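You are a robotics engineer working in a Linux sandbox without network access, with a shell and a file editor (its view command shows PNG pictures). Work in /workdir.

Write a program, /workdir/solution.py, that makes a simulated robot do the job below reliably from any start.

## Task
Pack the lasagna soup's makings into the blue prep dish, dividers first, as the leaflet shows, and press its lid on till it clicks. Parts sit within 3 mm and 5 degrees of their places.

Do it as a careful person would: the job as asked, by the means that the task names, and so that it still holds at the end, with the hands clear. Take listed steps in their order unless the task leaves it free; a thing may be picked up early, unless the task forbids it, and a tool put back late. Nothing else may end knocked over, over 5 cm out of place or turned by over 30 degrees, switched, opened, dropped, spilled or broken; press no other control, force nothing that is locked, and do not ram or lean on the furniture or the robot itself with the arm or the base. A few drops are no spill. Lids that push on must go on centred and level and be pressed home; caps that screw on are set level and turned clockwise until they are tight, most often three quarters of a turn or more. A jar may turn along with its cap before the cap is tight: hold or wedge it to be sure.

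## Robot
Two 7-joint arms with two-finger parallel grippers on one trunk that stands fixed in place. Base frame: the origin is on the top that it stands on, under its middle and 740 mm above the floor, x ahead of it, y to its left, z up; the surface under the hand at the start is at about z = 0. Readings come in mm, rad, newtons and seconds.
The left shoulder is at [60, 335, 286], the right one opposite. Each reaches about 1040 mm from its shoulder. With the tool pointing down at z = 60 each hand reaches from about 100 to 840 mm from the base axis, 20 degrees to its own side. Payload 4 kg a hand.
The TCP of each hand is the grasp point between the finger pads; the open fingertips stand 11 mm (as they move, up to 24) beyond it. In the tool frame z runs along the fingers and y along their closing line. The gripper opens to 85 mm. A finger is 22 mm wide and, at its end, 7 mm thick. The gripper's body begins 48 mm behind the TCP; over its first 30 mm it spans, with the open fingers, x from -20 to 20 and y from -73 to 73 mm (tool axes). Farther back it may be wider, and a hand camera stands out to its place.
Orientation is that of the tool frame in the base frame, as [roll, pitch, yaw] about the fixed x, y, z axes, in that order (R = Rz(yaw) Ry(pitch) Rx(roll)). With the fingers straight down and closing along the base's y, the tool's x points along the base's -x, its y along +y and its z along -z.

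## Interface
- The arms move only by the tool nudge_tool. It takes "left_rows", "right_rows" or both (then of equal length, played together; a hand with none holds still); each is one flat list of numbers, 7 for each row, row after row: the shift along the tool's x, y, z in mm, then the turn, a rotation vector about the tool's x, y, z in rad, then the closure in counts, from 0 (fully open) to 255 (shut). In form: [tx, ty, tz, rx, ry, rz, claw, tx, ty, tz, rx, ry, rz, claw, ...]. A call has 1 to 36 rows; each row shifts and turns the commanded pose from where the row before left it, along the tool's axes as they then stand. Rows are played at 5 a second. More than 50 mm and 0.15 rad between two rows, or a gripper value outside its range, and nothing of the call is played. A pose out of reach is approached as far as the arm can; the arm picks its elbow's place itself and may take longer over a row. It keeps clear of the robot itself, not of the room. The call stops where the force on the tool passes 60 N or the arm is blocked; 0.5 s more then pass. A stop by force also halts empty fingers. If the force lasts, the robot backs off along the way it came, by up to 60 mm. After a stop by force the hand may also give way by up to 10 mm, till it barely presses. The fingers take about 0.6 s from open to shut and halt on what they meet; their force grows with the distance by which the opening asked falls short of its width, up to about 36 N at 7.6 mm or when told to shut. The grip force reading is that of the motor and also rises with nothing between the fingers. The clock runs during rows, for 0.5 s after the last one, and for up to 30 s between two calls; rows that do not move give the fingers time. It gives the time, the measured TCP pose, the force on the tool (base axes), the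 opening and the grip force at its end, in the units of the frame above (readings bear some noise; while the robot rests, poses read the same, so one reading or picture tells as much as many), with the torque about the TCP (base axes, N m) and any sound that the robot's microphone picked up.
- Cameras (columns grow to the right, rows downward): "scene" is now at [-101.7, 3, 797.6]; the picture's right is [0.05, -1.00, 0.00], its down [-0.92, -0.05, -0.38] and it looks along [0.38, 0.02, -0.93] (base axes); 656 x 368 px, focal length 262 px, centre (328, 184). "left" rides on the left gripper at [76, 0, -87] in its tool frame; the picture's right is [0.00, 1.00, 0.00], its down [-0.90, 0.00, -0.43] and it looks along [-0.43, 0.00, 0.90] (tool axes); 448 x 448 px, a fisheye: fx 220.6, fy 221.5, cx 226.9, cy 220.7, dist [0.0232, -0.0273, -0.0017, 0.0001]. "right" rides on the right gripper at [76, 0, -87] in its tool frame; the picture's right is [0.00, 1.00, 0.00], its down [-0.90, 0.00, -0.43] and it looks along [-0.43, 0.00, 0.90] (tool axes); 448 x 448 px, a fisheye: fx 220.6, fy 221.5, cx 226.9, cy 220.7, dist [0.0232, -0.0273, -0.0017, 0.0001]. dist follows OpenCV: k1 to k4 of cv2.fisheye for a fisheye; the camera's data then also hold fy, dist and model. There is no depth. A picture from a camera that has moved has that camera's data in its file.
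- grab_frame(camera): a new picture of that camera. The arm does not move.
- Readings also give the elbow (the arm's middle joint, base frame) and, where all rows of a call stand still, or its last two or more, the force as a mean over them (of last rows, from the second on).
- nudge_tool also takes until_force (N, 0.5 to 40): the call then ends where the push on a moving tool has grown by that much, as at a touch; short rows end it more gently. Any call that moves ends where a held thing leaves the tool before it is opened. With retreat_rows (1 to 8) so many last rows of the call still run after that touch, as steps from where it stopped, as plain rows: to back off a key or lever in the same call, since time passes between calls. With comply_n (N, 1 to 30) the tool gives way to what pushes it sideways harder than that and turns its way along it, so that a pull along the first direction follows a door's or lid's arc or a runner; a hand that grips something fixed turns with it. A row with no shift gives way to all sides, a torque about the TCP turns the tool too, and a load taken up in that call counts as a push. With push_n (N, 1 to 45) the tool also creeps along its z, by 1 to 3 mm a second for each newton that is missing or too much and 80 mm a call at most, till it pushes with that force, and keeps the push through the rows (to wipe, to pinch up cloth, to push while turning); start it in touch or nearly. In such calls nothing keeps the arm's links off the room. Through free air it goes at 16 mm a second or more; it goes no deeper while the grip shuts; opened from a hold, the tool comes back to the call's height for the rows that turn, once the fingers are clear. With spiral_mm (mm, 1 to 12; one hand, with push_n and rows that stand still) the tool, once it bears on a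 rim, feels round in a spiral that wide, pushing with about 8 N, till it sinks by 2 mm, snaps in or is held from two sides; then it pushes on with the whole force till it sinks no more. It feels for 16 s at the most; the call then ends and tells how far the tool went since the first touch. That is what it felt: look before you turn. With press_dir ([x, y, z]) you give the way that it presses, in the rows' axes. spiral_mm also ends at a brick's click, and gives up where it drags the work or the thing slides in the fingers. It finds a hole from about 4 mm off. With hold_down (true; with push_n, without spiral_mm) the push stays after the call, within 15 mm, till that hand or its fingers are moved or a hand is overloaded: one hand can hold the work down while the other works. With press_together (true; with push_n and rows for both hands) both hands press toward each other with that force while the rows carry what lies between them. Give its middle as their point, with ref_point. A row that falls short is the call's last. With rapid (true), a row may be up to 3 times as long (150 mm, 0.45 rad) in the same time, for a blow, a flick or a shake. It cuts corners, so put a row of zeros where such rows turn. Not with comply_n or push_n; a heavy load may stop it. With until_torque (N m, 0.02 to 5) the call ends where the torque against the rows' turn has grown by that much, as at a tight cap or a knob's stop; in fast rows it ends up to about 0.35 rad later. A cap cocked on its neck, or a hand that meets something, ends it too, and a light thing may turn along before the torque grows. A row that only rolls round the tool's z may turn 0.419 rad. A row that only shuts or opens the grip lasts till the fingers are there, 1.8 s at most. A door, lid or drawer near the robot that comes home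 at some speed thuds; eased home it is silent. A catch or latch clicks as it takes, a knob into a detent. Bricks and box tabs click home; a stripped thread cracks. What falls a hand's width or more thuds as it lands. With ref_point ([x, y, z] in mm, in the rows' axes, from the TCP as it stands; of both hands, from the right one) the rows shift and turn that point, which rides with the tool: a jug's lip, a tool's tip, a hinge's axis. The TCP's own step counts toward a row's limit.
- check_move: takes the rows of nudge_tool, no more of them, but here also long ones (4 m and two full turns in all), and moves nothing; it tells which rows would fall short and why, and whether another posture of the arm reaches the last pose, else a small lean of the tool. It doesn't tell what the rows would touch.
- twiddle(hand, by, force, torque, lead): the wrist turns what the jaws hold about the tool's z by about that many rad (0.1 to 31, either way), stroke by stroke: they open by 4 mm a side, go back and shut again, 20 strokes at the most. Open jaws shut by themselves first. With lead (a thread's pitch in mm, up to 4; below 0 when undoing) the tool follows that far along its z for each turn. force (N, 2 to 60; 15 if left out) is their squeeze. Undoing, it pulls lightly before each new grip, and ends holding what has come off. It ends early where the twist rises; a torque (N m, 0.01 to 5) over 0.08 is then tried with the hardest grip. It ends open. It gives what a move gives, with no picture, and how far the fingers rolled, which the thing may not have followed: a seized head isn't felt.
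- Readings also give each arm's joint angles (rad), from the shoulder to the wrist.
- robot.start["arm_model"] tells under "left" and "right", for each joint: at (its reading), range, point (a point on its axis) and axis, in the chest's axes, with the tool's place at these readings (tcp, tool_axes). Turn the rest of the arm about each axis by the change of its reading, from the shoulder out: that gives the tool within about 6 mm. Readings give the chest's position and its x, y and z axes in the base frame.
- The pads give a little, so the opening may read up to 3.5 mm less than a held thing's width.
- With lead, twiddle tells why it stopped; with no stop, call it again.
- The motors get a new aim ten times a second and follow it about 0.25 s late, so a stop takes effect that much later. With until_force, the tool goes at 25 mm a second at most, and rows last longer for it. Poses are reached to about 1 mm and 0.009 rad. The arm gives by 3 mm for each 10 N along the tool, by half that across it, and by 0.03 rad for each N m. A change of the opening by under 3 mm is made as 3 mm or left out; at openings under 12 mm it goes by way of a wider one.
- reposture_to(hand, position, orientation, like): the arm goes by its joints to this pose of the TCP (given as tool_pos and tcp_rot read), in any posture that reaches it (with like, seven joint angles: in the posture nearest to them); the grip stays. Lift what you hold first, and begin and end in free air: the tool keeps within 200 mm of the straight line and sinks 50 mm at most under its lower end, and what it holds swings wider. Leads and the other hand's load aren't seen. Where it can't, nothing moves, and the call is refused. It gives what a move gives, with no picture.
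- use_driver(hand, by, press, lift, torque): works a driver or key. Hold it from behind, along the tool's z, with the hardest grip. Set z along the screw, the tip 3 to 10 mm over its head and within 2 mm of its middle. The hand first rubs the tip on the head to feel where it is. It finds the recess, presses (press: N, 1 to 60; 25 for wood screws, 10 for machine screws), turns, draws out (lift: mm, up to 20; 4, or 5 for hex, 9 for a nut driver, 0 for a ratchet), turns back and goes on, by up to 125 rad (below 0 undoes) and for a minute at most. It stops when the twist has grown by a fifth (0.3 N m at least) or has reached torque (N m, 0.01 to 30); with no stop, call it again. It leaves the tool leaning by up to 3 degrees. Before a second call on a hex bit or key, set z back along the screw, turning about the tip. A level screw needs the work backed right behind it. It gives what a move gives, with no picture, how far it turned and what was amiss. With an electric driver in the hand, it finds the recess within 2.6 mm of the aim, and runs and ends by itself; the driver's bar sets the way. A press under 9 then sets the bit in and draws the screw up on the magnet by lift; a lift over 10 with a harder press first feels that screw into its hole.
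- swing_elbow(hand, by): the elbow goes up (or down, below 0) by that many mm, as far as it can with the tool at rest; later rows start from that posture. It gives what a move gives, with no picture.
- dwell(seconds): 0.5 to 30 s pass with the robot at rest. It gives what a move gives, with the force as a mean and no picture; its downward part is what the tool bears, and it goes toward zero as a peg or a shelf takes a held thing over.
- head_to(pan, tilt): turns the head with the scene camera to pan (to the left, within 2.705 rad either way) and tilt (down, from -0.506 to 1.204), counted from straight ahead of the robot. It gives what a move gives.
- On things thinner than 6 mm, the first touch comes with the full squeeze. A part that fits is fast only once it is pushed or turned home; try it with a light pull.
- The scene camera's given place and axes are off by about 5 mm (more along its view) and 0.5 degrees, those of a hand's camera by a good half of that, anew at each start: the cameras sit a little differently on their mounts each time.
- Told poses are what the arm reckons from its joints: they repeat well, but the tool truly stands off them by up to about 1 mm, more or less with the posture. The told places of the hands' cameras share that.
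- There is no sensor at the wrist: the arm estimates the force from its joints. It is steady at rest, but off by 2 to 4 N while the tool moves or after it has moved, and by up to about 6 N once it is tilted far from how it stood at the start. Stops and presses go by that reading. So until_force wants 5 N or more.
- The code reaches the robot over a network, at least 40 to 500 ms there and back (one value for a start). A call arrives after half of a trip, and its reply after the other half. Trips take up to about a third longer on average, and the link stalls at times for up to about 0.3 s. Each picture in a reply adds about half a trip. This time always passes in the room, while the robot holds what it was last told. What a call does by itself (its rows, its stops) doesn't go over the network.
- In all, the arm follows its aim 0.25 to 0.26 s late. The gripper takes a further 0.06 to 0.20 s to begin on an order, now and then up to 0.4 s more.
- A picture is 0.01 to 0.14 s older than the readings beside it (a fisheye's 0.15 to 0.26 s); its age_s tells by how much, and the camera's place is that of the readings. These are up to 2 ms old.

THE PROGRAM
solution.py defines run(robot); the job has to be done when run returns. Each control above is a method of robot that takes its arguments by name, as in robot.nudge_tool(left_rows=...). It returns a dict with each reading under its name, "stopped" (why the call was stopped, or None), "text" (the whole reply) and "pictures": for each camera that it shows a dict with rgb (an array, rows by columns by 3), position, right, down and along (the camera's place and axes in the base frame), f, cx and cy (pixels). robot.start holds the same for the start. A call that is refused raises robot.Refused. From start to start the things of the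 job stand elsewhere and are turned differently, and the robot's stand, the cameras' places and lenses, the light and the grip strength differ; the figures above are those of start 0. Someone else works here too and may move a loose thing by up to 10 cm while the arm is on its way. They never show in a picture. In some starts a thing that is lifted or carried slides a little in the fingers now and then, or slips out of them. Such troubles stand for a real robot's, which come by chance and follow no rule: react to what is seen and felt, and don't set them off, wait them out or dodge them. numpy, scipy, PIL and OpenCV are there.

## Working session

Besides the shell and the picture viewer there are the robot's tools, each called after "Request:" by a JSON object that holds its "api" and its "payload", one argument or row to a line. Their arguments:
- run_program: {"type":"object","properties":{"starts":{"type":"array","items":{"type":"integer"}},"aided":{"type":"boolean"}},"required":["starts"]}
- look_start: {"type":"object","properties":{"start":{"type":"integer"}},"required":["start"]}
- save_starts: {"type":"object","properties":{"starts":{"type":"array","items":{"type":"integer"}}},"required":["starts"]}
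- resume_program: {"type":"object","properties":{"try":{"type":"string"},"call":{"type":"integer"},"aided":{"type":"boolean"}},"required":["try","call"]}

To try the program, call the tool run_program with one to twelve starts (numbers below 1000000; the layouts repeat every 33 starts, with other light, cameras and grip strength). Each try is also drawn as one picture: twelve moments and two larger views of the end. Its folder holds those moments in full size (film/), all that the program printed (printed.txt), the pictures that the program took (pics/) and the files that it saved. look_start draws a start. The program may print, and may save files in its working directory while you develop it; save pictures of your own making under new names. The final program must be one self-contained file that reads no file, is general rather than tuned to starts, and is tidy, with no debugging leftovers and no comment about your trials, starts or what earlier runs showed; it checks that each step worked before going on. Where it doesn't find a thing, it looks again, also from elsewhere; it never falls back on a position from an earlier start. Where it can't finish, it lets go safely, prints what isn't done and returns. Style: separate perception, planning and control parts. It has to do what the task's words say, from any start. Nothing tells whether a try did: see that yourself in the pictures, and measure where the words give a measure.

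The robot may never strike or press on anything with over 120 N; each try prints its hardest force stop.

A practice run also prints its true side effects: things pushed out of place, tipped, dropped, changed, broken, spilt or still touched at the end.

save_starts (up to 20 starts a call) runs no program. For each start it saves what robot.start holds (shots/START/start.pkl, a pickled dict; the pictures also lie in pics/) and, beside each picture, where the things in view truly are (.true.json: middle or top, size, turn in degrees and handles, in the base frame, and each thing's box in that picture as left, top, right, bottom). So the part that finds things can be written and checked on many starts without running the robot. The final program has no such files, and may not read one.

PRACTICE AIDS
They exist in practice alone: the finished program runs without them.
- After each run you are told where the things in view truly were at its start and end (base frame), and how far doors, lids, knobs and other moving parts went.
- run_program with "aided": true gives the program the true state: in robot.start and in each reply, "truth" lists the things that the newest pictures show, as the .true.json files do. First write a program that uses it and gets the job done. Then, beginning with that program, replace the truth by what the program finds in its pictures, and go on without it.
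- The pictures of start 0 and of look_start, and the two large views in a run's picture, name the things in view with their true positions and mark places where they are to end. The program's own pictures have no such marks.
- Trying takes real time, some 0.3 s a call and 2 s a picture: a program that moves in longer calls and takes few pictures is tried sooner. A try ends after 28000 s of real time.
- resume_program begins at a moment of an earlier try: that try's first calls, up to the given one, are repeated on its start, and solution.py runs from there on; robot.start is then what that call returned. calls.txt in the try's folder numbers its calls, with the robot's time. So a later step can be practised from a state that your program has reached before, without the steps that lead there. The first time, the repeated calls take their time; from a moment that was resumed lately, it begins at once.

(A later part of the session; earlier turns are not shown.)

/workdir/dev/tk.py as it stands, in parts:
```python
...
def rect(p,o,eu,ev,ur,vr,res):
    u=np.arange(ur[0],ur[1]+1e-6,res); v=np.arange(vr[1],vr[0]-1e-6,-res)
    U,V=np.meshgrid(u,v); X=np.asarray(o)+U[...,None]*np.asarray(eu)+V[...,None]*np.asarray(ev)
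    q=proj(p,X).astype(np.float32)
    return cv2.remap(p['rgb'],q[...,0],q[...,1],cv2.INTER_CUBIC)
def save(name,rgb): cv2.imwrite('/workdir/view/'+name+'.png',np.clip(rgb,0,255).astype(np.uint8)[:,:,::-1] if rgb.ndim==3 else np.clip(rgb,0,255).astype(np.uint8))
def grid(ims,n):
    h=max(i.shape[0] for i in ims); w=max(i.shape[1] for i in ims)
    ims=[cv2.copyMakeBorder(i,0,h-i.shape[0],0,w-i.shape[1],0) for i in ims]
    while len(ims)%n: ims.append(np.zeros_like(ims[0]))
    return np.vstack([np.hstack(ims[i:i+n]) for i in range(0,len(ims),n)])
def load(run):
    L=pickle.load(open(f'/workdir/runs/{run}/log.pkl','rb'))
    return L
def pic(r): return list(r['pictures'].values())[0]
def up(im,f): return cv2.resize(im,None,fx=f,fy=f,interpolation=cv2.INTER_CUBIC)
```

View /workdir/view/a.png

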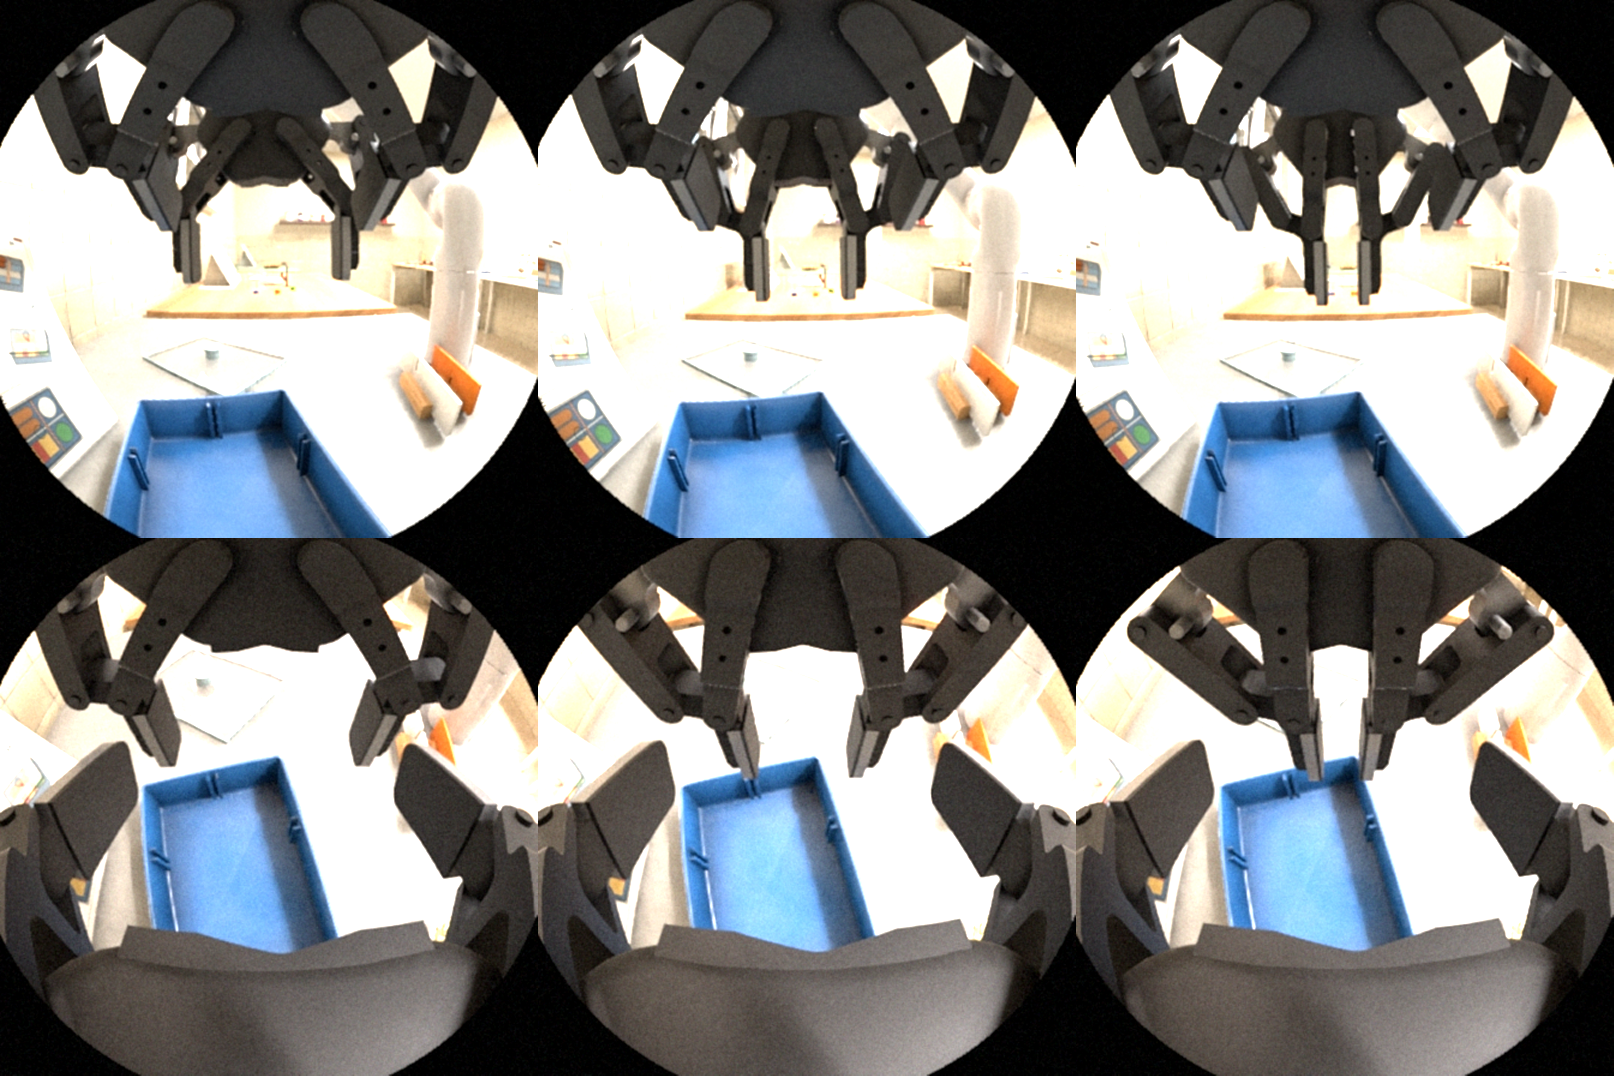

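```bash
cd /workdir/dev; cat > fing.py <<'EOF'
from tk import *
L=load('007_start0')
out=[]
for i in (4,8,10,12):
    r=L[i][1]; s=r['state']; p=np.array(s['right_tool_pos']); R=Rot.from_euler('xyz',s['right_tcp_rot']).as_matrix()
    im=rect(pic(r),p+R@[11,0,0],R[:,1],-R[:,2],(-60,60),(-30,60),1/7.)
    im=(255*(im/255.)**0.5).astype(np.uint8).copy()
    for y in range(-60,61,10):
        for z in range(-30,61,10): cv2.circle(im,((y+60)*7,(60-z)*7),3 if y==0 or z==0 else 1,(255,0,0),-1)
    cv2.putText(im,str(s['right_finger_gap']),(5,30),0,1,(0,0,255),2)
    out.append(im)
save('a',grid(out,2))
EOF
python3 fing.py
```

```text
(no output)
```

View /workdir/view/a.png

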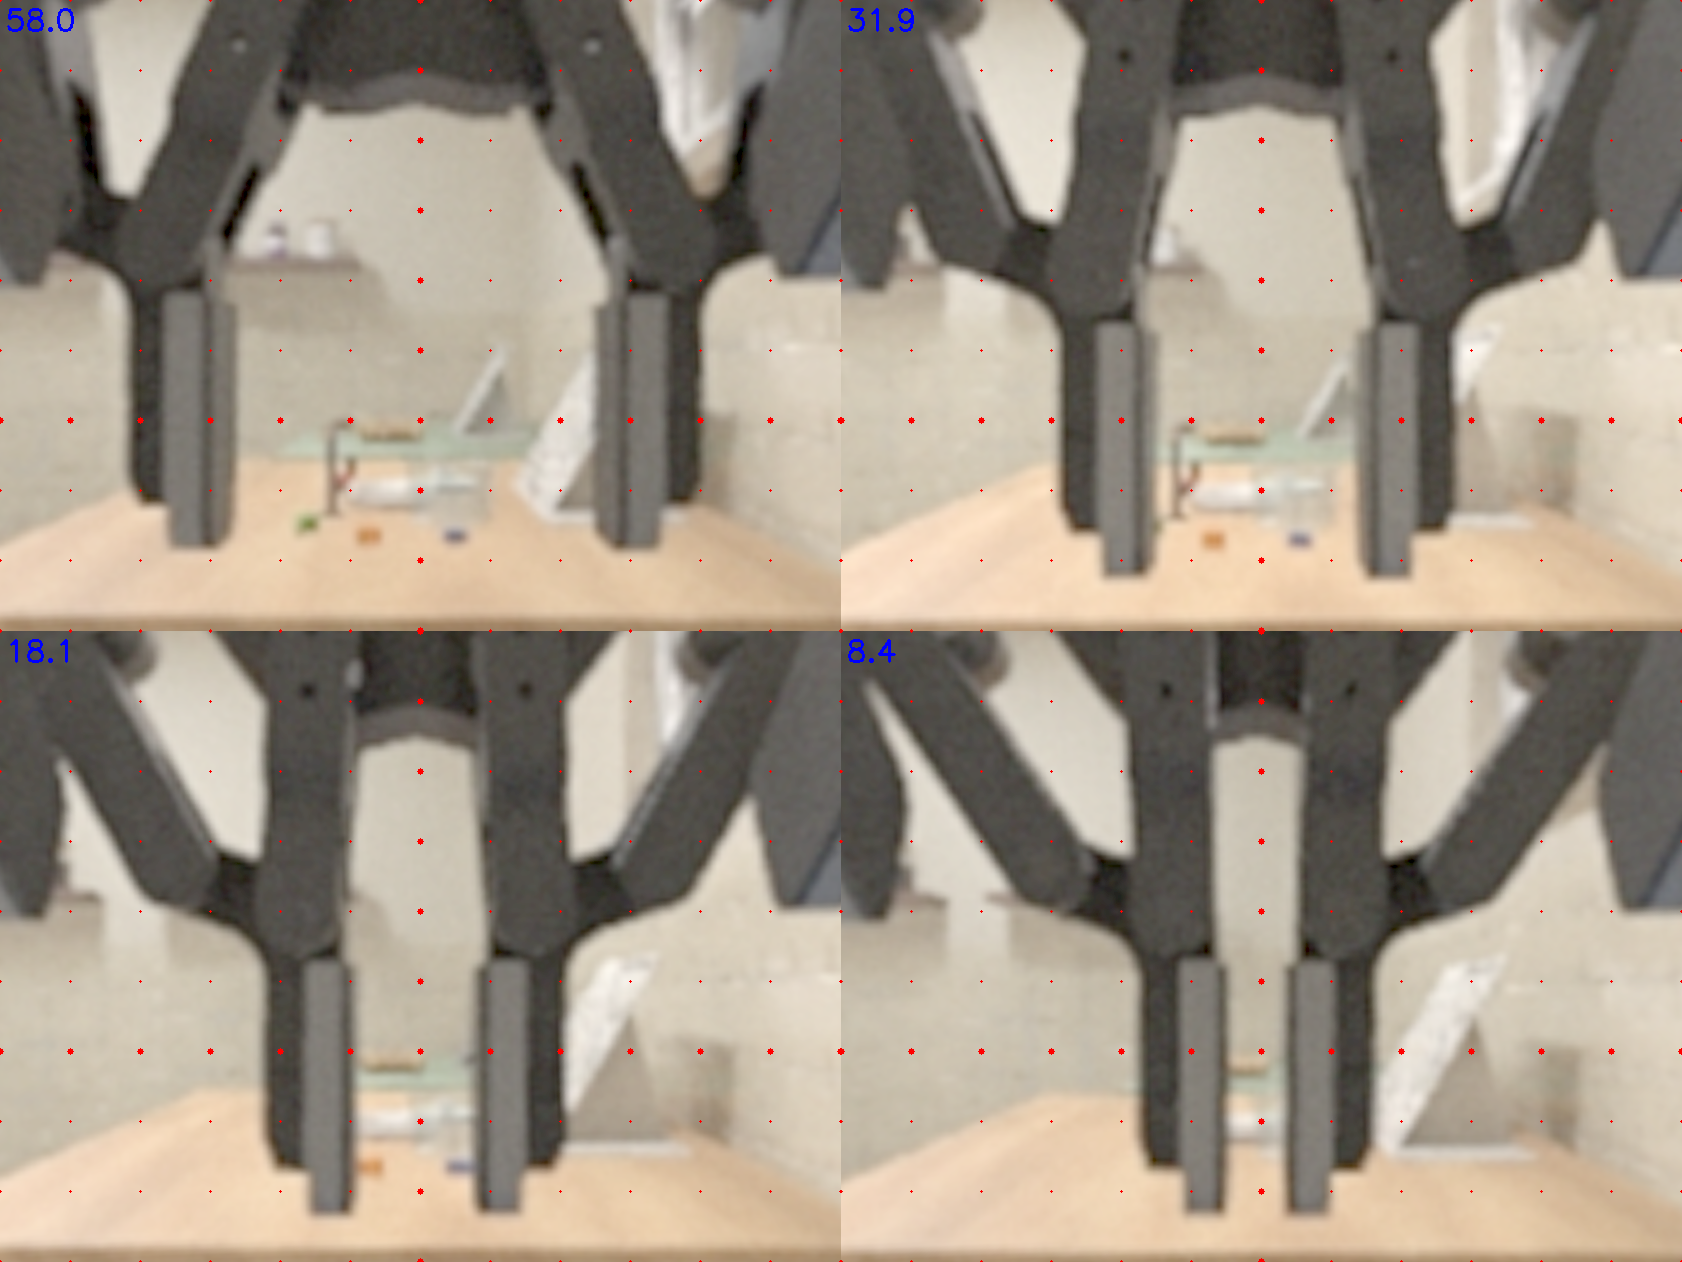

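```bash
cd /workdir/dev; python3 -c "
import pickle,numpy as np
for s in range(33):
    d=pickle.load(open(f'../shots/{s}/start.pkl','rb')); P=d['pictures']
    print(s,d['left_tool_pos'],d['left_elbow'],d['right_tool_pos'],d['right_elbow'],P['scene']['position'],P['scene']['f'],P['left']['f'],P['right']['f'],d['chest position'],d['left_tcp_rot'][2],d['right_tcp_rot'][2])
from scipy.spatial.transform import Rotation as Rot
for s in range(6):
    d=pickle.load(open(f'../shots/{s}/start.pkl','rb')); P=d['pictures']
    for h in ('left','right'):
        R=Rot.from_euler('xyz',d[h+'_tcp_rot']).as_matrix(); p=P[h]
        print(s,h,np.round(R.T@(p['position']-d[h+'_tool_pos']),1),np.round(R.T@p['along'],3),np.round(R.T@p['right'],3),p['f'],p['fy'],p['cx'],p['cy'],p['dist'])
" | cut -c1-210 | awk 'NR<=14 || NR>33'
```

```text
0 [443.8, 122.1, 300.7] [220.0, 333.0, 675.1] [456.5, -294.9, 283.3] [240.0, -522.1, 614.0] [-101.7    3.   797.6] 262.2 220.6 220.6 [-0.0, 0.3, 285.9] -3.14 3.141
1 [429.5, 163.7, 347.9] [168.9, 335.8, 692.0] [490.5, -234.5, 317.4] [250.0, -436.9, 646.3] [-102.4  -24.5  800.8] 241.0 220.6 220.6 [0.0, -0.0, 285.9] -3.141 3.141
2 [452.2, 434.7, 312.8] [168.0, 321.0, 693.0] [374.1, -39.3, 339.2] [161.0, -267.0, 689.1] [-95.9  17.3 804.3] 255.8 220.6 220.6 [-0.0, -0.1, 285.5] 3.141 3.141
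3 [412.6, 203.4, 352.0] [128.9, 333.9, 701.0] [447.2, -106.2, 276.9] [224.0, -310.3, 672.9] [-92.9   9.8 805.6] 220.8 220.6 220.6 [0.0, 0.0, 285.9] 3.142 -3.14
4 [437.1, 322.3, 320.1] [179.8, 502.1, 651.1] [374.2, -38.1, 300.2] [161.8, -256.9, 688.1] [-98.5  11.3 800.9] 250.2 220.6 220.6 [-0.0, -0.1, 285.4] 3.141 -3.14
5 [539.2, 66.5, 335.2] [291.0, 258.1, 630.0] [435.4, -325.3, 286.6] [217.0, -550.8, 608.0] [-96.9 -19.  803.9] 264.7 220.6 220.6 [0.1, -0.0, 285.9] -3.14 3.141
6 [430.4, 162.2, 346.3] [166.9, 330.0, 692.9] [439.5, -135.1, 268.2] [215.9, -333.0, 676.8] [-93.4  -4.  804.6] 285.6 220.6 220.6 [-0.1, 0.1, 285.8] -3.142 3.142
7 [455.2, 66.8, 258.2] [237.9, 273.9, 663.0] [453.0, -300.2, 340.8] [205.1, -493.9, 644.9] [-96.6 -20.3 804.4] 232.2 220.6 220.6 [0.1, 0.3, 285.8] -3.138 3.142
8 [449.0, 96.1, 297.8] [217.0, 298.1, 675.0] [456.3, -295.4, 283.4] [240.1, -523.0, 613.9] [-97.2 -16.5 802.9] 285.0 220.6 220.6 [0.0, 0.2, 285.7] 3.14 -3.141
9 [409.7, 209.0, 353.6] [203.0, 446.0, 663.7] [431.9, -158.5, 276.8] [200.0, -347.9, 681.9] [-99.6   8.  799.6] 302.5 220.6 220.6 [0.1, 0.1, 285.7] -3.14 -3.141
10 [401.6, 224.1, 341.8] [228.9, 485.9, 638.0] [369.1, -71.6, 335.6] [146.9, -289.1, 695.9] [-90.1  10.2 808.5] 303.4 220.6 220.6 [-0.0, 0.1, 285.9] 3.141 -3.137
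11 [434.1, 152.0, 275.2] [211.0, 353.0, 678.1] [488.9, -237.4, 250.3] [252.8, -425.9, 648.1] [-98.2  -5.1 800.4] 254.7 220.6 220.6 [-0.1, 0.2, 285.6] -3.139 -3.141
12 [432.1, 156.4, 313.2] [184.9, 338.9, 687.9] [425.5, -174.0, 305.1] [182.0, -360.0, 687.0] [-95.   -2.3 803.1] 235.5 220.6 220.6 [-0.1, -0.0, 285.9] -3.14 -3.141
13 [439.3, 137.0, 322.4] [190.9, 323.9, 686.0] [461.3, -287.9, 323.7] [223.0, -494.1, 638.0] [-92.9  -5.8 805.3] 305.2 220.6 220.6 [0.1, 0.0, 285.6] -3.14 3.141
0 left [ 76.5   1.6 -86.6] [-0.433  0.001  0.902] [ 0.  1. -0.] 220.6 221.5 226.9 220.7 [ 0.0232 -0.0273 -0.0017  0.0001]
0 right [ 75.3  -0.8 -88. ] [-0.431  0.001  0.902] [ 0.002  1.    -0.   ] 220.6 221.5 226.9 220.7 [ 0.0232 -0.0273 -0.0017  0.0001]
1 left [ 77.2  -1.2 -86.6] [-0.43  -0.002  0.903] [-0.     1.     0.002] 220.6 221.5 226.9 220.7 [ 0.0232 -0.0273 -0.0017  0.0001]
1 right [ 76.5   0.9 -88.3] [-0.43  -0.     0.903] [0. 1. 0.] 220.6 221.5 226.9 220.7 [ 0.0232 -0.0273 -0.0017  0.0001]
2 left [ 77.4  -0.1 -86.7] [-0.428 -0.     0.904] [0.001 1.    0.001] 220.6 221.5 226.9 220.7 [ 0.0232 -0.0273 -0.0017  0.0001]
2 right [ 76.    0.9 -88. ] [-0.429  0.001  0.903] [0.002 1.    0.   ] 220.6 221.5 226.9 220.7 [ 0.0232 -0.0273 -0.0017  0.0001]
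3 left [ 77.8  -0.9 -86.8] [-0.43   0.002  0.903] [ 0.002  1.    -0.001] 220.6 221.5 226.9 220.7 [ 0.0232 -0.0273 -0.0017  0.0001]
3 right [ 76.5   1.5 -88. ] [-0.431  0.001  0.903] [ 0.001  1.    -0.001] 220.6 221.5 226.9 220.7 [ 0.0232 -0.0273 -0.0017  0.0001]
4 left [ 77.8   0.4 -86.9] [-0.431  0.     0.902] [ 0.001  1.    -0.   ] 220.6 221.5 226.9 220.7 [ 0.0232 -0.0273 -0.0017  0.0001]
4 right [ 75.7   0.7 -87.9] [-0.432  0.001  0.902] [ 0.001  1.    -0.001] 220.6 221.5 226.9 220.7 [ 0.0232 -0.0273 -0.0017  0.0001]
5 left [ 78.    0.7 -87.1] [-0.43  -0.002  0.903] [-0.001  1.     0.001] 220.6 221.5 226.9 220.7 [ 0.0232 -0.0273 -0.0017  0.0001]
5 right [ 75.3   0.9 -88. ] [-0.432  0.     0.902] [0.001 1.    0.   ] 220.6 221.5 226.9 220.7 [ 0.0232 -0.0273 -0.0017  0.0001]
```

```bash
cd /workdir/dev; python3 -c "
from tk import *
out=[]
for h in ('left','right'):
  ims=[]
  for s in range(33):
    d=pickle.load(open(f'../shots/{s}/start.pkl','rb')); ims.append(d['pictures'][h]['rgb'].astype(np.float32))
  A=np.array(ims)
  out+= [up(255*(A.mean(0)/255)**.6,2)[400:], up(np.stack([(A[i].mean(2)/255)**.6*255 for i in (1,2,3)],-1),2)[400:]]
save('a',grid(out,2))
L=load('006_start0')
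"; python3 -c "
from tk import *
L=load('007_start0')
for n,r in L[:6]:
    h='left' if n[0]=='f' else 'right'; s=r['state']; p=pic(r)
    R=Rot.from_euler('xyz',s[h+'_tcp_rot']).as_matrix()
    print(h,np.round(R.T@(p['position']-s[h+'_tool_pos']),1),np.round(R.T@p['along'],3),np.round(R.T@p['right'],3),p['age_s'])
print(r['text'],r['taken'])
"
```

```text
left [ 76.9   0.2 -88.1] [-0.43   0.001  0.903] [-0.     1.    -0.001] 0.218
right [ 75.7   0.7 -87.8] [-0.431  0.002  0.902] [-0.     1.    -0.002] 0.175
left [ 77.1   0.  -88.2] [-0.431  0.001  0.902] [-0.001  1.    -0.002] 0.228
right [ 75.8   0.9 -87.9] [-0.43   0.001  0.903] [ 0.001  1.    -0.001] 0.163
left [ 76.9   0.  -88.3] [-0.43   0.001  0.903] [-0.001  1.    -0.002] 0.229
right [ 75.7   1.  -88.1] [-0.43   0.001  0.903] [ 0.002  1.    -0.001] 0.184
taken 
```

View /workdir/view/a.png

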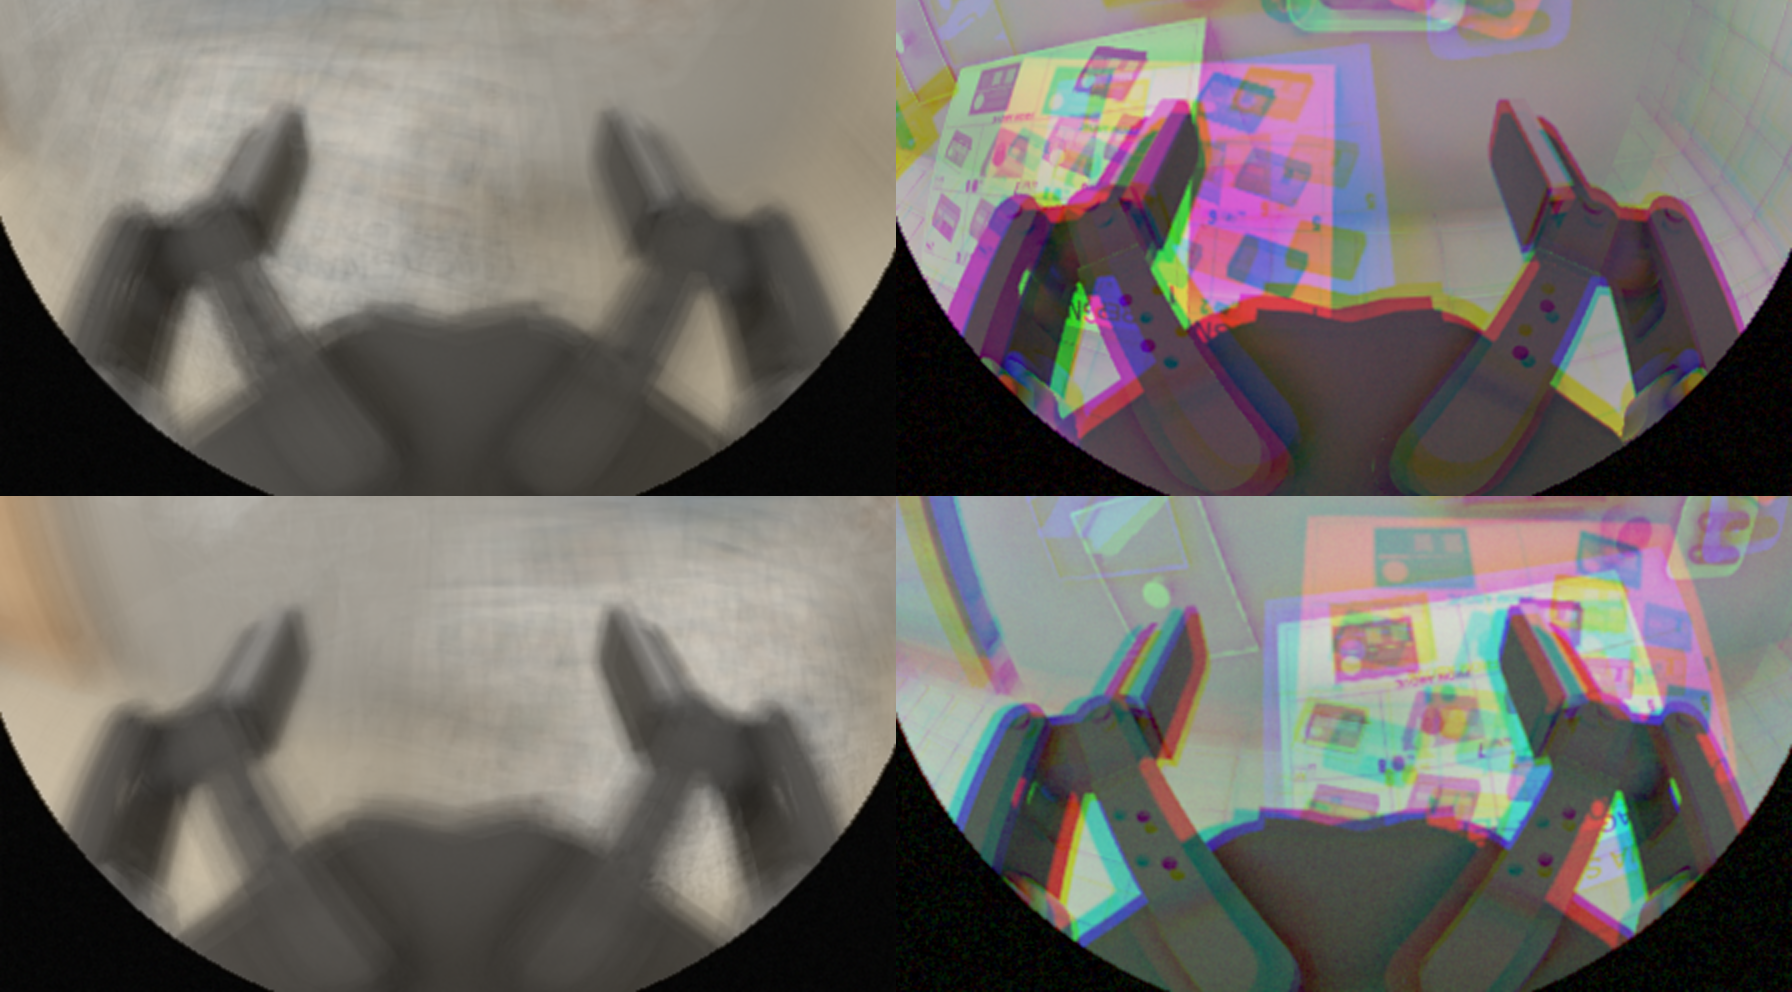

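```bash
cd /workdir/dev; python3 -c "
from tk import *
L=load('006_start0')
a=pic(L[1][1])['rgb'][::-1,::-1]; b=pic(L[3][1])['rgb'][::-1,::-1]; c=pic(L[6][1])['rgb'][::-1,::-1]; d=pic(L[8][1])['rgb'][::-1,::-1]
g=lambda x:255*(x/255.)**.65
save('a',grid([up(g(a[325:405,20:130]),6),up(g(a[340:420,225:335]),6),up(g(a[120:200,225:335]),6),up(g(c[295:375,165:275]),6),up(g(d[225:305,165:275]),6),up(g(b[368:448,165:275]),6)],3))
"
```

```text
(no output)
```

View /workdir/view/a.png

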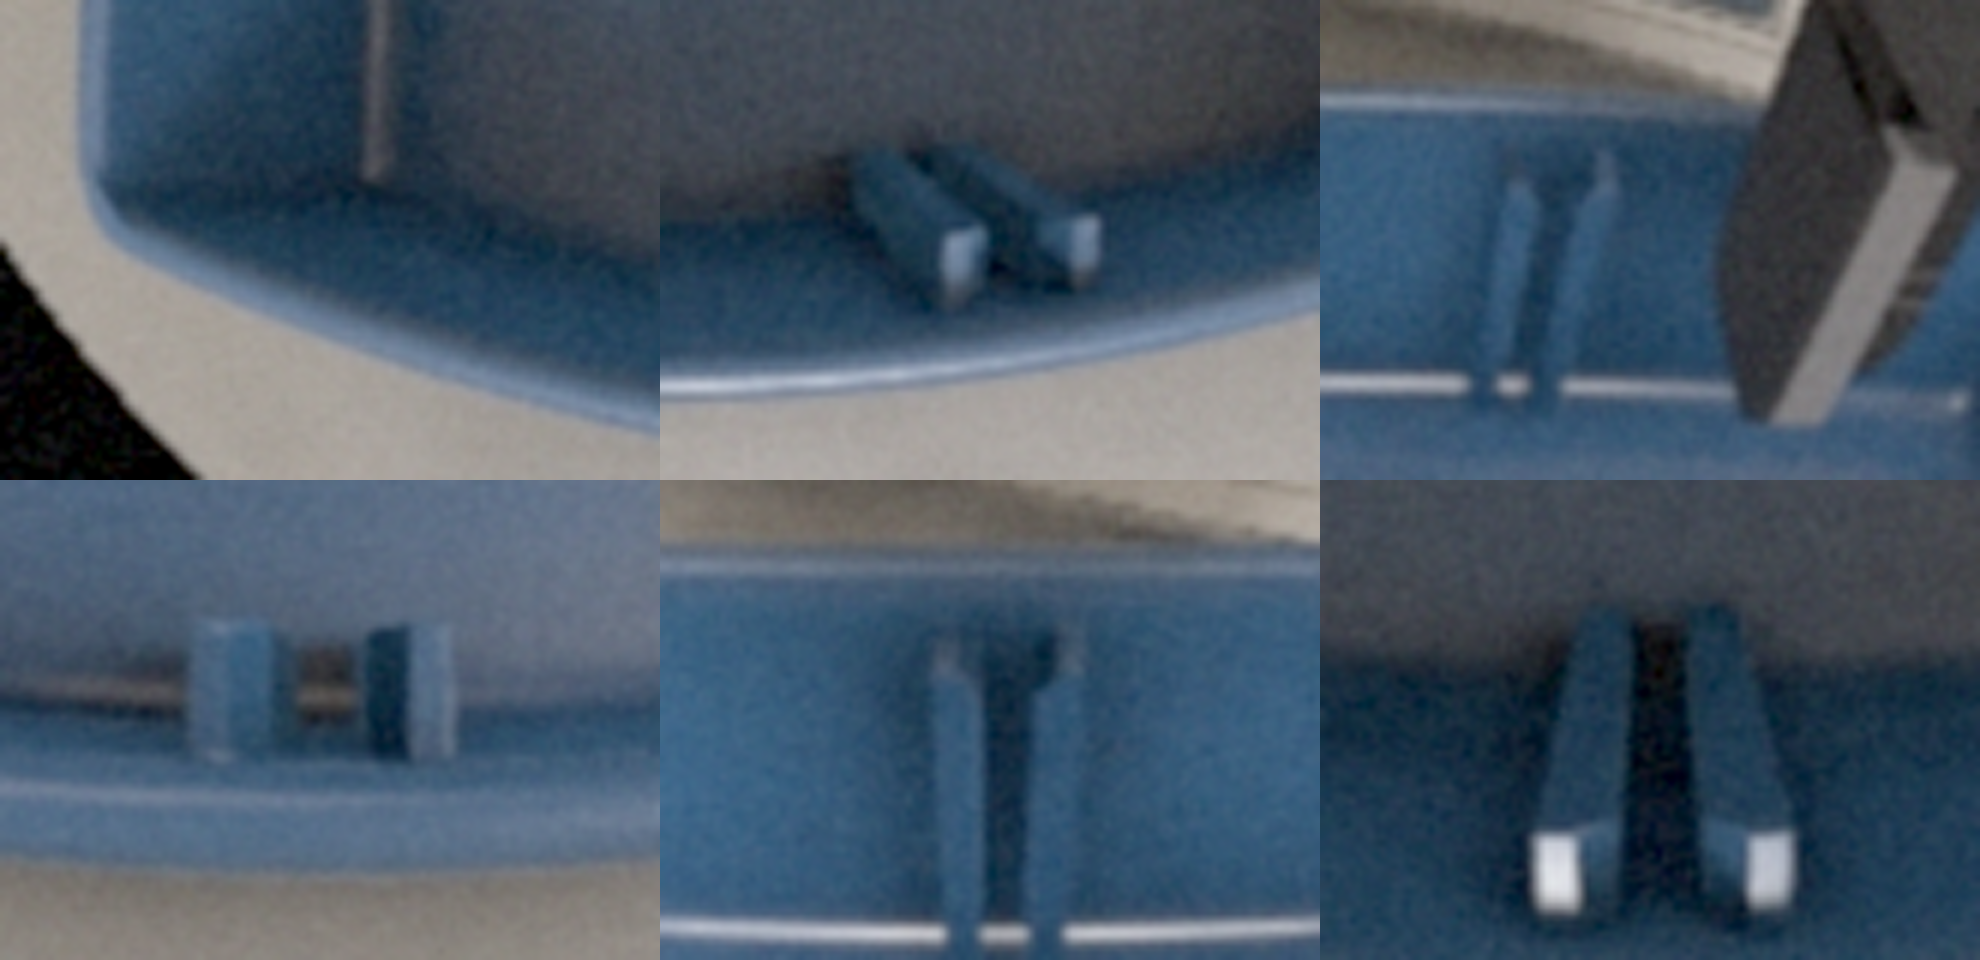

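```bash
mkdir -p /workdir/src; cd /workdir/src; cat > a_geometry.py <<'EOF'
"""Pack the lasagna soup's makings into the blue prep dish and press its lid on.

Parts of this file: geometry, the things of the job, perception, planning, control, the job.
Lengths are in mm and angles in rad. A pose is a 4 x 4 matrix, in the base frame unless told otherwise.
"""
import itertools
from dataclasses import dataclass, field

import cv2
import numpy as np
from scipy import ndimage
from scipy.spatial import ConvexHull
from scipy.spatial.transform import Rotation

# ======================================================================================================
# Geometry
# ======================================================================================================

X, Y, Z = np.eye(3)


def unit(v):
    return v / np.maximum(np.linalg.norm(v, axis=-1, keepdims=True), 1e-12)


def wrap(angle, period=2 * np.pi):
    return (angle + period / 2) % period - period / 2


def rotation(rotvec):
    return cv2.Rodrigues(np.array(rotvec, float))[0]


def rotvec_of(matrix):
    return Rotation.from_matrix(matrix[:3, :3]).as_rotvec()


def pose_of(position=(0, 0, 0), rotvec=(0, 0, 0)):
    pose = np.eye(4)
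    pose[:3, :3], pose[:3, 3] = rotation(rotvec), position
    return pose


def flat_pose(x, y, z=0.0, yaw=0.0):
    return pose_of((x, y, z), Z * yaw)


def inverse(pose):
    out = np.eye(4)
    out[:3, :3] = pose[:3, :3].T
    out[:3, 3] = -out[:3, :3] @ pose[:3, 3]
    return out


def moved(pose, points):
    return np.asarray(points, float) @ pose[:3, :3].T + pose[:3, 3]


def shifted(pose, shift):
    out = pose.copy()
    out[:3, 3] += shift
    return out


def at_height(pose, z):
    return shifted(pose, Z * (z - pose[2, 3]))


def yaw_of(pose):
    return np.arctan2(-pose[0, 1], pose[1, 1])


def apart(a, b):
    """Distance and angle between two poses."""
    return np.linalg.norm(a[:3, 3] - b[:3, 3]), np.linalg.norm(rotvec_of(a[:3, :3].T @ b[:3, :3]))


def box_points(xs, ys, zs):
    return np.array(list(itertools.product(xs, ys, zs)), float)


def ring_points(half_x, half_y, radius, z, per_corner=6):
    """A rounded rectangle, counter-clockwise from above; a circle where the radius is the half size."""
    out = []
    for k, (sx, sy) in enumerate(((1, 1), (-1, 1), (-1, -1), (1, -1))):
        for a in (k + (np.arange(per_corner) + 0.5) / per_corner) * np.pi / 2:
            reach = radius / np.cos(np.pi / 4 / per_corner)
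            out.append((sx * (half_x - radius) + reach * np.cos(a), sy * (half_y - radius) + reach * np.sin(a), z))
    return np.array(out)


def segment_gaps(a0, a1, b0, b1):
    """Shortest distances between segments a and b; the arguments broadcast."""
    da, db, w = a1 - a0, b1 - b0, a0 - b0
    aa, bb, ab = (da * da).sum(-1) + 1e-9, (db * db).sum(-1) + 1e-9, (da * db).sum(-1)
    aw, bw = (da * w).sum(-1), (db * w).sum(-1)
    s = np.clip((ab * bw - bb * aw) / np.maximum(aa * bb - ab * ab, 1e-6), 0, 1)
    t = np.clip((ab * s + bw) / bb, 0, 1)
    s = np.clip((ab * t - aw) / aa, 0, 1)
    return np.linalg.norm(w + s[..., None] * da - t[..., None] * db, axis=-1)


class Solid:
    """A convex body, given by points."""

    def __init__(self, points, planes=None):
        self.points = np.asarray(points, float)
        if planes is None:
            planes = np.unique(np.round(ConvexHull(self.points).equations, 5), axis=0)
        self.planes = planes

    def at(self, pose):
        return Solid(moved(pose, self.points), self.planes @ inverse(pose))

    def gaps(self, points):
        """How far points lie outside (never more than the true distance); below 0 inside."""
        return (points @ self.planes[:, :3].T + self.planes[:, 3]).max(-1)

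    def hides(self, eye, points, margin):
        """Whether the body, grown by margin, lies between the eye and each point."""
        start = self.planes[:, :3] @ eye + self.planes[:, 3] - margin
        slope = (points - eye) @ self.planes[:, :3].T
        with np.errstate(divide="ignore", invalid="ignore"):
            t = -start / slope
        enter = np.where(slope < 0, t, 0).max(-1)
        leave = np.where(slope >= 0, t, 1).min(-1)
        return np.maximum(enter, 0) < np.minimum(leave, 1)


class Rod:
    """A segment with a radius."""

    def __init__(self, a, b, radius):
        self.a, self.b, self.radius = np.asarray(a, float), np.asarray(b, float), radius

    def gaps(self, points):
        return segment_gaps(points, points, self.a, self.b) - self.radius

    def hides(self, eye, points, margin):
        return segment_gaps(eye, points, self.a, self.b) < self.radius + margin

EOF
cat > c_camera.py <<'EOF'

# ======================================================================================================
# Perception: pictures, and fitting outlines to them
# ======================================================================================================

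FISHEYE_FIELD = 1.02


class View:
    """A picture with its camera. `mount` corrects the told pose of the camera, in the camera's axes."""

    def __init__(self, camera, picture, hand=None, blockers=()):
        self.camera, self.hand, self.blockers = camera, hand, list(blockers)
        self.rgb = np.asarray(picture["rgb"], np.float32)
        self.focal = np.array([picture["f"], picture.get("fy", picture["f"])], float)
        self.centre = np.array([picture["cx"], picture["cy"]], float)
        self.dist = np.array(picture["dist"], float) if picture.get("model") == "fisheye" else None
        axes = np.column_stack([picture[k] for k in ("right", "down", "along")])
        self.told = pose_of(picture["position"], rotvec_of(axes))
        self.mount = np.eye(4)

    @property
    def pose(self):
        return self.told @ self.mount

    @property
    def eye(self):
        return self.pose[:3, 3]

    def project(self, points, mount=None):
        local = moved(inverse(self.told @ (self.mount if mount is None else mount)), points)
        if self.dist is None:
            return self.centre + self.focal * local[..., :2] / np.maximum(local[..., 2:], 1.0)
        off = np.maximum(np.linalg.norm(local[..., :2], axis=-1, keepdims=True), 1e-9)
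        angle = np.minimum(np.arctan2(off, local[..., 2:]), 1.5)
        bent = angle * np.polyval([*self.dist[::-1], 1.0], angle ** 2)
        return self.centre + self.focal * local[..., :2] * bent / off

    def sees(self, points, margin=2.0, blockers=()):
        """Which of the points lie in the picture with nothing known in front of them."""
        uv = self.project(points)
        size = np.array(self.rgb.shape[1::-1])
        seen = ((uv > 4) & (uv < size - 5)).all(-1) & ((points - self.eye) @ self.pose[:3, 2] > 5)
        if self.dist is not None:
            seen &= np.linalg.norm((uv - self.centre) / self.focal, axis=-1) < FISHEYE_FIELD
        for body in (*self.blockers, *blockers):
            seen[seen] = ~body.hides(self.eye, points[seen], margin)
        return seen

    def colours(self, uv):
        """The colours at pixel places, of any shape."""
        flat = uv.reshape(-1, 2).astype(np.float32)
        rows = np.pad(flat, ((0, -len(flat) % 512 + 512), (0, 0))).reshape(-1, 512, 2)
        out = cv2.remap(self.rgb, rows, None, cv2.INTER_LINEAR, borderMode=cv2.BORDER_REPLICATE)
        return out.reshape(-1, 3)[:len(flat)].reshape(*uv.shape[:-1], 3)


def resample(loop, spacing, closed=True):
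    """Evenly spaced points along a polyline, and its direction at each."""
    nodes = np.vstack([loop, loop[:1]]) if closed else np.asarray(loop, float)
    steps = np.diff(nodes, axis=0)
    ends = np.concatenate([[0], np.cumsum(np.linalg.norm(steps, axis=1))])
    count = max(int(ends[-1] / spacing), 2)
    s = (np.arange(count) + 0.5) * ends[-1] / count
    k = np.clip(np.searchsorted(ends, s) - 1, 0, len(steps) - 1)
    return nodes[k] + unit(steps[k]) * (s - ends[k])[:, None], unit(steps[k])


def silhouette(points, eye):
    """The outline of a convex body for an eye above it, counter-clockwise."""
    rel = points - eye
    flat = rel[:, :2] / np.maximum(-rel[:, 2:], 1.0)
    return points[ConvexHull(flat).vertices]


@dataclass
class Edges:
    """Points of a model's outline (in its own frame) and where a picture shows them."""
    points: np.ndarray
    found: np.ndarray
    normals: np.ndarray
    weights: np.ndarray


def find_edges(view, pose, points, directions, cue, least, reach):
    """Search across an outline, by `reach` pixels, for where the cue falls by at least `least` on the way out."""
    uv = view.project(moved(pose, points))
    along = unit(view.project(moved(pose, points + 0.5 * directions)) - uv)
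    normals = np.column_stack([-along[:, 1], along[:, 0]])
    step = 0.5
    offsets = np.arange(-reach - 4, reach + 4.01, step)
    grid = uv[:, None, None] + offsets[:, None, None] * normals[:, None, None] \
        + np.array([-1.0, 0.0, 1.0])[:, None] * along[:, None, None]
    profile = view.colours(grid).mean(2)
    fall = -ndimage.gaussian_filter1d(cue(profile), 1.0 / step, axis=1, order=1) * 2.5 / step
    inner = np.abs(offsets) <= reach
    merit = np.minimum(fall, 3 * least + 0.3 * fall) * inner * (1 - 0.35 * (offsets / (reach + 1)) ** 2)
    rows, k = np.arange(len(uv)), np.clip(merit.argmax(1), 8, len(offsets) - 9)
    strength = fall[rows, k]

    contrast = unit(profile[rows, k - 4] - profile[rows, k + 4])
    slope = -ndimage.gaussian_filter1d((profile * contrast[:, None]).sum(-1), 0.7 / step, axis=1, order=1)
    window = k[:, None] + np.arange(-3, 4)
    k = window[rows, slope[rows[:, None], window].argmax(1)]
    before, peak, after = slope[rows, k - 1], slope[rows, k], slope[rows, k + 1]
    fine = np.clip(0.5 * (before - after) / np.minimum(before - 2 * peak + after, -1e-6), -1, 1)
    weights = np.clip(strength / least - 0.5, 0, 1) * (strength > least)
    return Edges(points, uv + (offsets[k] + fine * step)[:, None] * normals, normals, weights)


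@dataclass
class Fit:
    """What fitting gave: the parameters, their standard deviations and, for each sighting, how well it agrees."""
    params: np.ndarray
    spread: np.ndarray
    support: list = field(default_factory=list)
    seen: list = field(default_factory=list)


def fit_outlines(sightings, start, prior, reaches=(8, 5, 3, 2), centre=None):
    """Adjust parameters till the models' outlines lie on the pictures' edges.

    A sighting is (view, thing, place, blockers); place(params) gives the thing's pose and the camera's mount.
    `prior` holds how far each parameter may be expected to lie from `centre` (or from `start`).
    """
    params, prior = np.array(start, float), np.array(prior, float)
    centre = params.copy() if centre is None else np.array(centre, float)
    normal = np.diag(prior ** -2.0)

    def misses(p, found):
        out = []
        for (view, _, place, _), edges in zip(sightings, found):
            pose, mount = place(p)
            out.append(((view.project(moved(pose, edges.points), mount) - edges.found) * edges.normals).sum(1))
        return out

    for reach in reaches:
        found, seen = [], []
        for view, thing, place, blockers in sightings:
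            pose, view.mount = place(params)
            edges, share = thing.edges(view, pose, reach, blockers)
            found.append(edges)
            seen.append(share)
        weights = np.concatenate([e.weights for e in found])
        for scale in (reach, reach / 2, reach / 4, reach / 4):
            miss = np.concatenate(misses(params, found))
            jac = np.column_stack([(np.concatenate(misses(params + d, found)) - miss) / d.sum()
                                   for d in np.diag(prior * 1e-3)])
            w = weights / (1 + (miss / scale) ** 2) ** 2
            normal = jac.T @ (w[:, None] * jac) + np.diag(prior ** -2.0)
            params -= np.linalg.solve(normal, jac.T @ (w * miss) + (params - centre) / prior ** 2)
    support = [float(((np.abs(m) < 1.0) & (e.weights > 0)).sum() / max(len(m), 1))
               for m, e in zip(misses(params, found), found)]
    return Fit(params, np.sqrt(np.diag(np.linalg.inv(normal))), support, seen)

EOF
cd ../dev; cat > dishcal.py <<'EOF'
import sys
exec(open('../src/a_geometry.py').read()); exec(open('../src/c_camera.py').read())
from tk import load,pic,save,up,grid
from scipy.optimize import least_squares
def blue(c): return (c[...,2]-c[...,0])/(c[...,2]+c[...,0]+20)
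def dish_pts(hx=110,hy=80,rc=6,rr=2.5,H=58,inset=0):
    P=[ring_points(hx-inset,hy-inset,rc,0)]
    for a in np.linspace(0,np.pi/2,6):
        d=rr*(1-np.cos(a)); P.append(ring_points(hx-d,hy-d,max(rc-d,.5),H-rr+rr*np.sin(a)))
    return np.vstack(P)
L=load('006_start0')
grip=[Solid(box_points((-12,12),(s*41,s*57),(-30,13))) for s in (1,-1)]+[Solid(box_points((-20,20),(-75,75),(-120,-24)))]
mount0=np.eye(4); a=0.445; mount0[:3,:3]=np.column_stack([[0,1,0],[-np.cos(a),0,-np.sin(a)],[-np.sin(a),0,np.cos(a)]]); mount0[:3,3]=[76,0,-87]
V=[]
for n,r in L[:10]:
    v=View('right',pic(r)); T=v.told@inverse(mount0); v.blockers=[g.at(T) for g in grip]; V.append(v)
def place(p): return flat_pose(p[0],p[1],0,p[2]),pose_of(p[3:6],p[6:9])
class D:
    def __init__(s,**k): s.P=dish_pts(**k)
    def edges(s,view,pose,reach,blockers):
        eye=moved(inverse(pose),view.eye); pts,d=resample(silhouette(s.P,eye),3)
        ok=view.sees(moved(pose,pts),4)&(pts[:,2]>50)
        return find_edges(view,pose,pts[ok],d[ok],blue,0.05,reach),ok.mean()
p0=[432,-75,np.radians(-76),0,0,0,0,0,0]; pr=[10,10,.1,3,3,3,.01,.01,.01]
np.set_printoptions(precision=3,suppress=True,linewidth=150)
for k in (dict(),dict(rr=1.5),dict(rr=3.5),dict(rr=2,rc=8),dict(rr=2,rc=4),dict(rr=2.5,hx=109.7,hy=79.7),dict(rr=2.5,hx=110.3,hy=80.3)):
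    d=D(**k); f=fit_outlines([(v,d,place,()) for v in V],p0,pr,(14,8,5,3,2,2))
    rs=[]
    for v in V:
        e,_=d.edges(v,place(f.params)[0],2,()); m=((v.project(moved(place(f.params)[0],e.points))-e.found)*e.normals).sum(1)[e.weights>0]; rs.append((np.median(m),1.48*np.median(abs(m))))
    print(k,f.params,np.degrees(f.params[2]),np.array(rs).mean(0))
d=D(); f=fit_outlines([(v,d,place,()) for v in V],p0,pr,(14,8,5,3,2,2)); print(f)
for v in V:
    M=place(f.params)[1]
    g=fit_outlines([(v,d,lambda p:(flat_pose(p[0],p[1],p[3],p[2]),M),())],[*f.params[:3],0],[10,10,.1,5],(3,2,2)); print(g.params-[*f.params[:3],0],g.spread,g.support,v.eye)
import pickle; pickle.dump(f.params,open('cal006.pkl','wb'))
EOF
python3 dishcal.py
```

```text
{} [432.977 -75.215  -1.333  -0.717  -2.852  -2.745  -0.001   0.001   0.006] -76.38379554530884 [0.029 0.901]
{'rr': 1.5} [433.038 -75.229  -1.333  -0.491  -2.64   -3.287  -0.001   0.      0.005] -76.37486986538426 [0.06  0.826]
{'rr': 3.5} [432.877 -75.145  -1.335  -0.447  -3.139  -2.237  -0.001  -0.001   0.006] -76.47191808355247 [0.022 0.911]
{'rr': 2, 'rc': 8} [432.956 -75.188  -1.332  -0.88   -2.852  -2.987  -0.001   0.002   0.005] -76.32646264045813 [0.018 0.788]
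{'rr': 2, 'rc': 4} [432.957 -75.167  -1.334  -0.274  -2.843  -3.037  -0.001  -0.001   0.005] -76.45165985090632 [0.066 0.835]
{'rr': 2.5, 'hx': 109.7, 'hy': 79.7} [432.772 -75.013  -1.336  -0.157  -3.159  -2.425  -0.002  -0.002   0.007] -76.54680943738585 [-0.041  0.867]
{'rr': 2.5, 'hx': 110.3, 'hy': 80.3} [433.112 -75.351  -1.332  -0.698  -2.73   -3.116  -0.      0.001   0.004] -76.33231379894207 [0.058 0.827]
Fit(params=array([432.977, -75.215,  -1.333,  -0.717,  -2.852,  -2.745,  -0.001,   0.001,   0.006]), spread=array([0.094, 0.078, 0.001, 0.411, 0.143, 0.067, 0.001, 0.002, 0.001]), support=[0.5608108108108109, 0.8802816901408451, 0.9444444444444444, 0.8666666666666667, 0.40476190476190477, 0.8771929824561403, 0.8247422680412371, 0.528169014084507, 0.616822429906542, 0.9700598802395209], seen=[np.float64(0.592), np.float64(0.570281124497992), np.float64(0.2903225806451613), np.float64(0.12096774193548387), np.float64(0.1700404858299595), np.float64(0.456), np.float64(0.3895582329317269), np.float64(0.568), np.float64(0.4314516129032258), np.float64(0.583916083916084)])
[ 0.193 -0.151 -0.001 -1.873] [0.411 0.178 0.003 0.233] [0.9759036144578314] [355.735 -95.709 229.759]
[-0.316 -0.24   0.    -0.521] [0.107 0.131 0.001 0.126] [0.9154929577464789] [393.625 -85.803 159.44 ]
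[-0.033 -0.12   0.    -0.066] [0.105 0.475 0.002 0.355] [0.9444444444444444] [ 382.128 -120.018  118.429]
[-0.215  0.879 -0.008  0.683] [9.726 2.356 0.011 0.334] [0.9629629629629629] [ 406.326 -113.406  119.139]
[ 1.063  0.263 -0.003 -0.266] [2.301 9.733 0.012 0.125] [0.627906976744186] [427.005 -55.523 118.645]
[-0.137  0.086 -0.     0.111] [0.164 0.088 0.002 0.182] [0.8859649122807017] [407.702  20.671 160.056]
[ 0.006 -0.144 -0.     0.251] [0.199 0.078 0.001 0.14 ] [0.8556701030927835] [407.885  21.872 118.433]
[ 0.494  1.217  0.002 -4.467] [0.162 0.134 0.002 0.273] [0.9027777777777778] [413.291   1.77  229.145]
[ 0.084  0.809 -0.001  0.492] [0.424 0.265 0.002 0.278] [0.8317757009345794] [ 427.691 -107.732  129.995]
[ 0.998  0.056  0.002 -0.122] [0.592 0.245 0.005 0.107] [0.9520958083832335] [ 317.072 -105.552  114.569]
```

```bash
cd /workdir/dev; cat >> dishcal.py <<'EOF'
out=[]
for i in (0,7):
    v=V[i]; pose=place(f.params)[0]; v.mount=place(f.params)[1]
    e,_=d.edges(v,pose,3,()); im=up(255*(v.rgb/255)**.7,4).clip(0,255).astype(np.uint8).copy()
    for a,b,w in zip(v.project(moved(pose,e.points)),e.found,e.weights):
        cv2.circle(im,tuple(np.int32((a+.5)*4-.5)),1,(255,0,0),-1)
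        if w>0: cv2.circle(im,tuple(np.int32((b+.5)*4-.5)),1,(0,255,0),-1)
    out.append(im[300:1300,400:1450])
save('a',grid(out,2))
EOF
python3 dishcal.py >/dev/null
```

```text
(no output)
```

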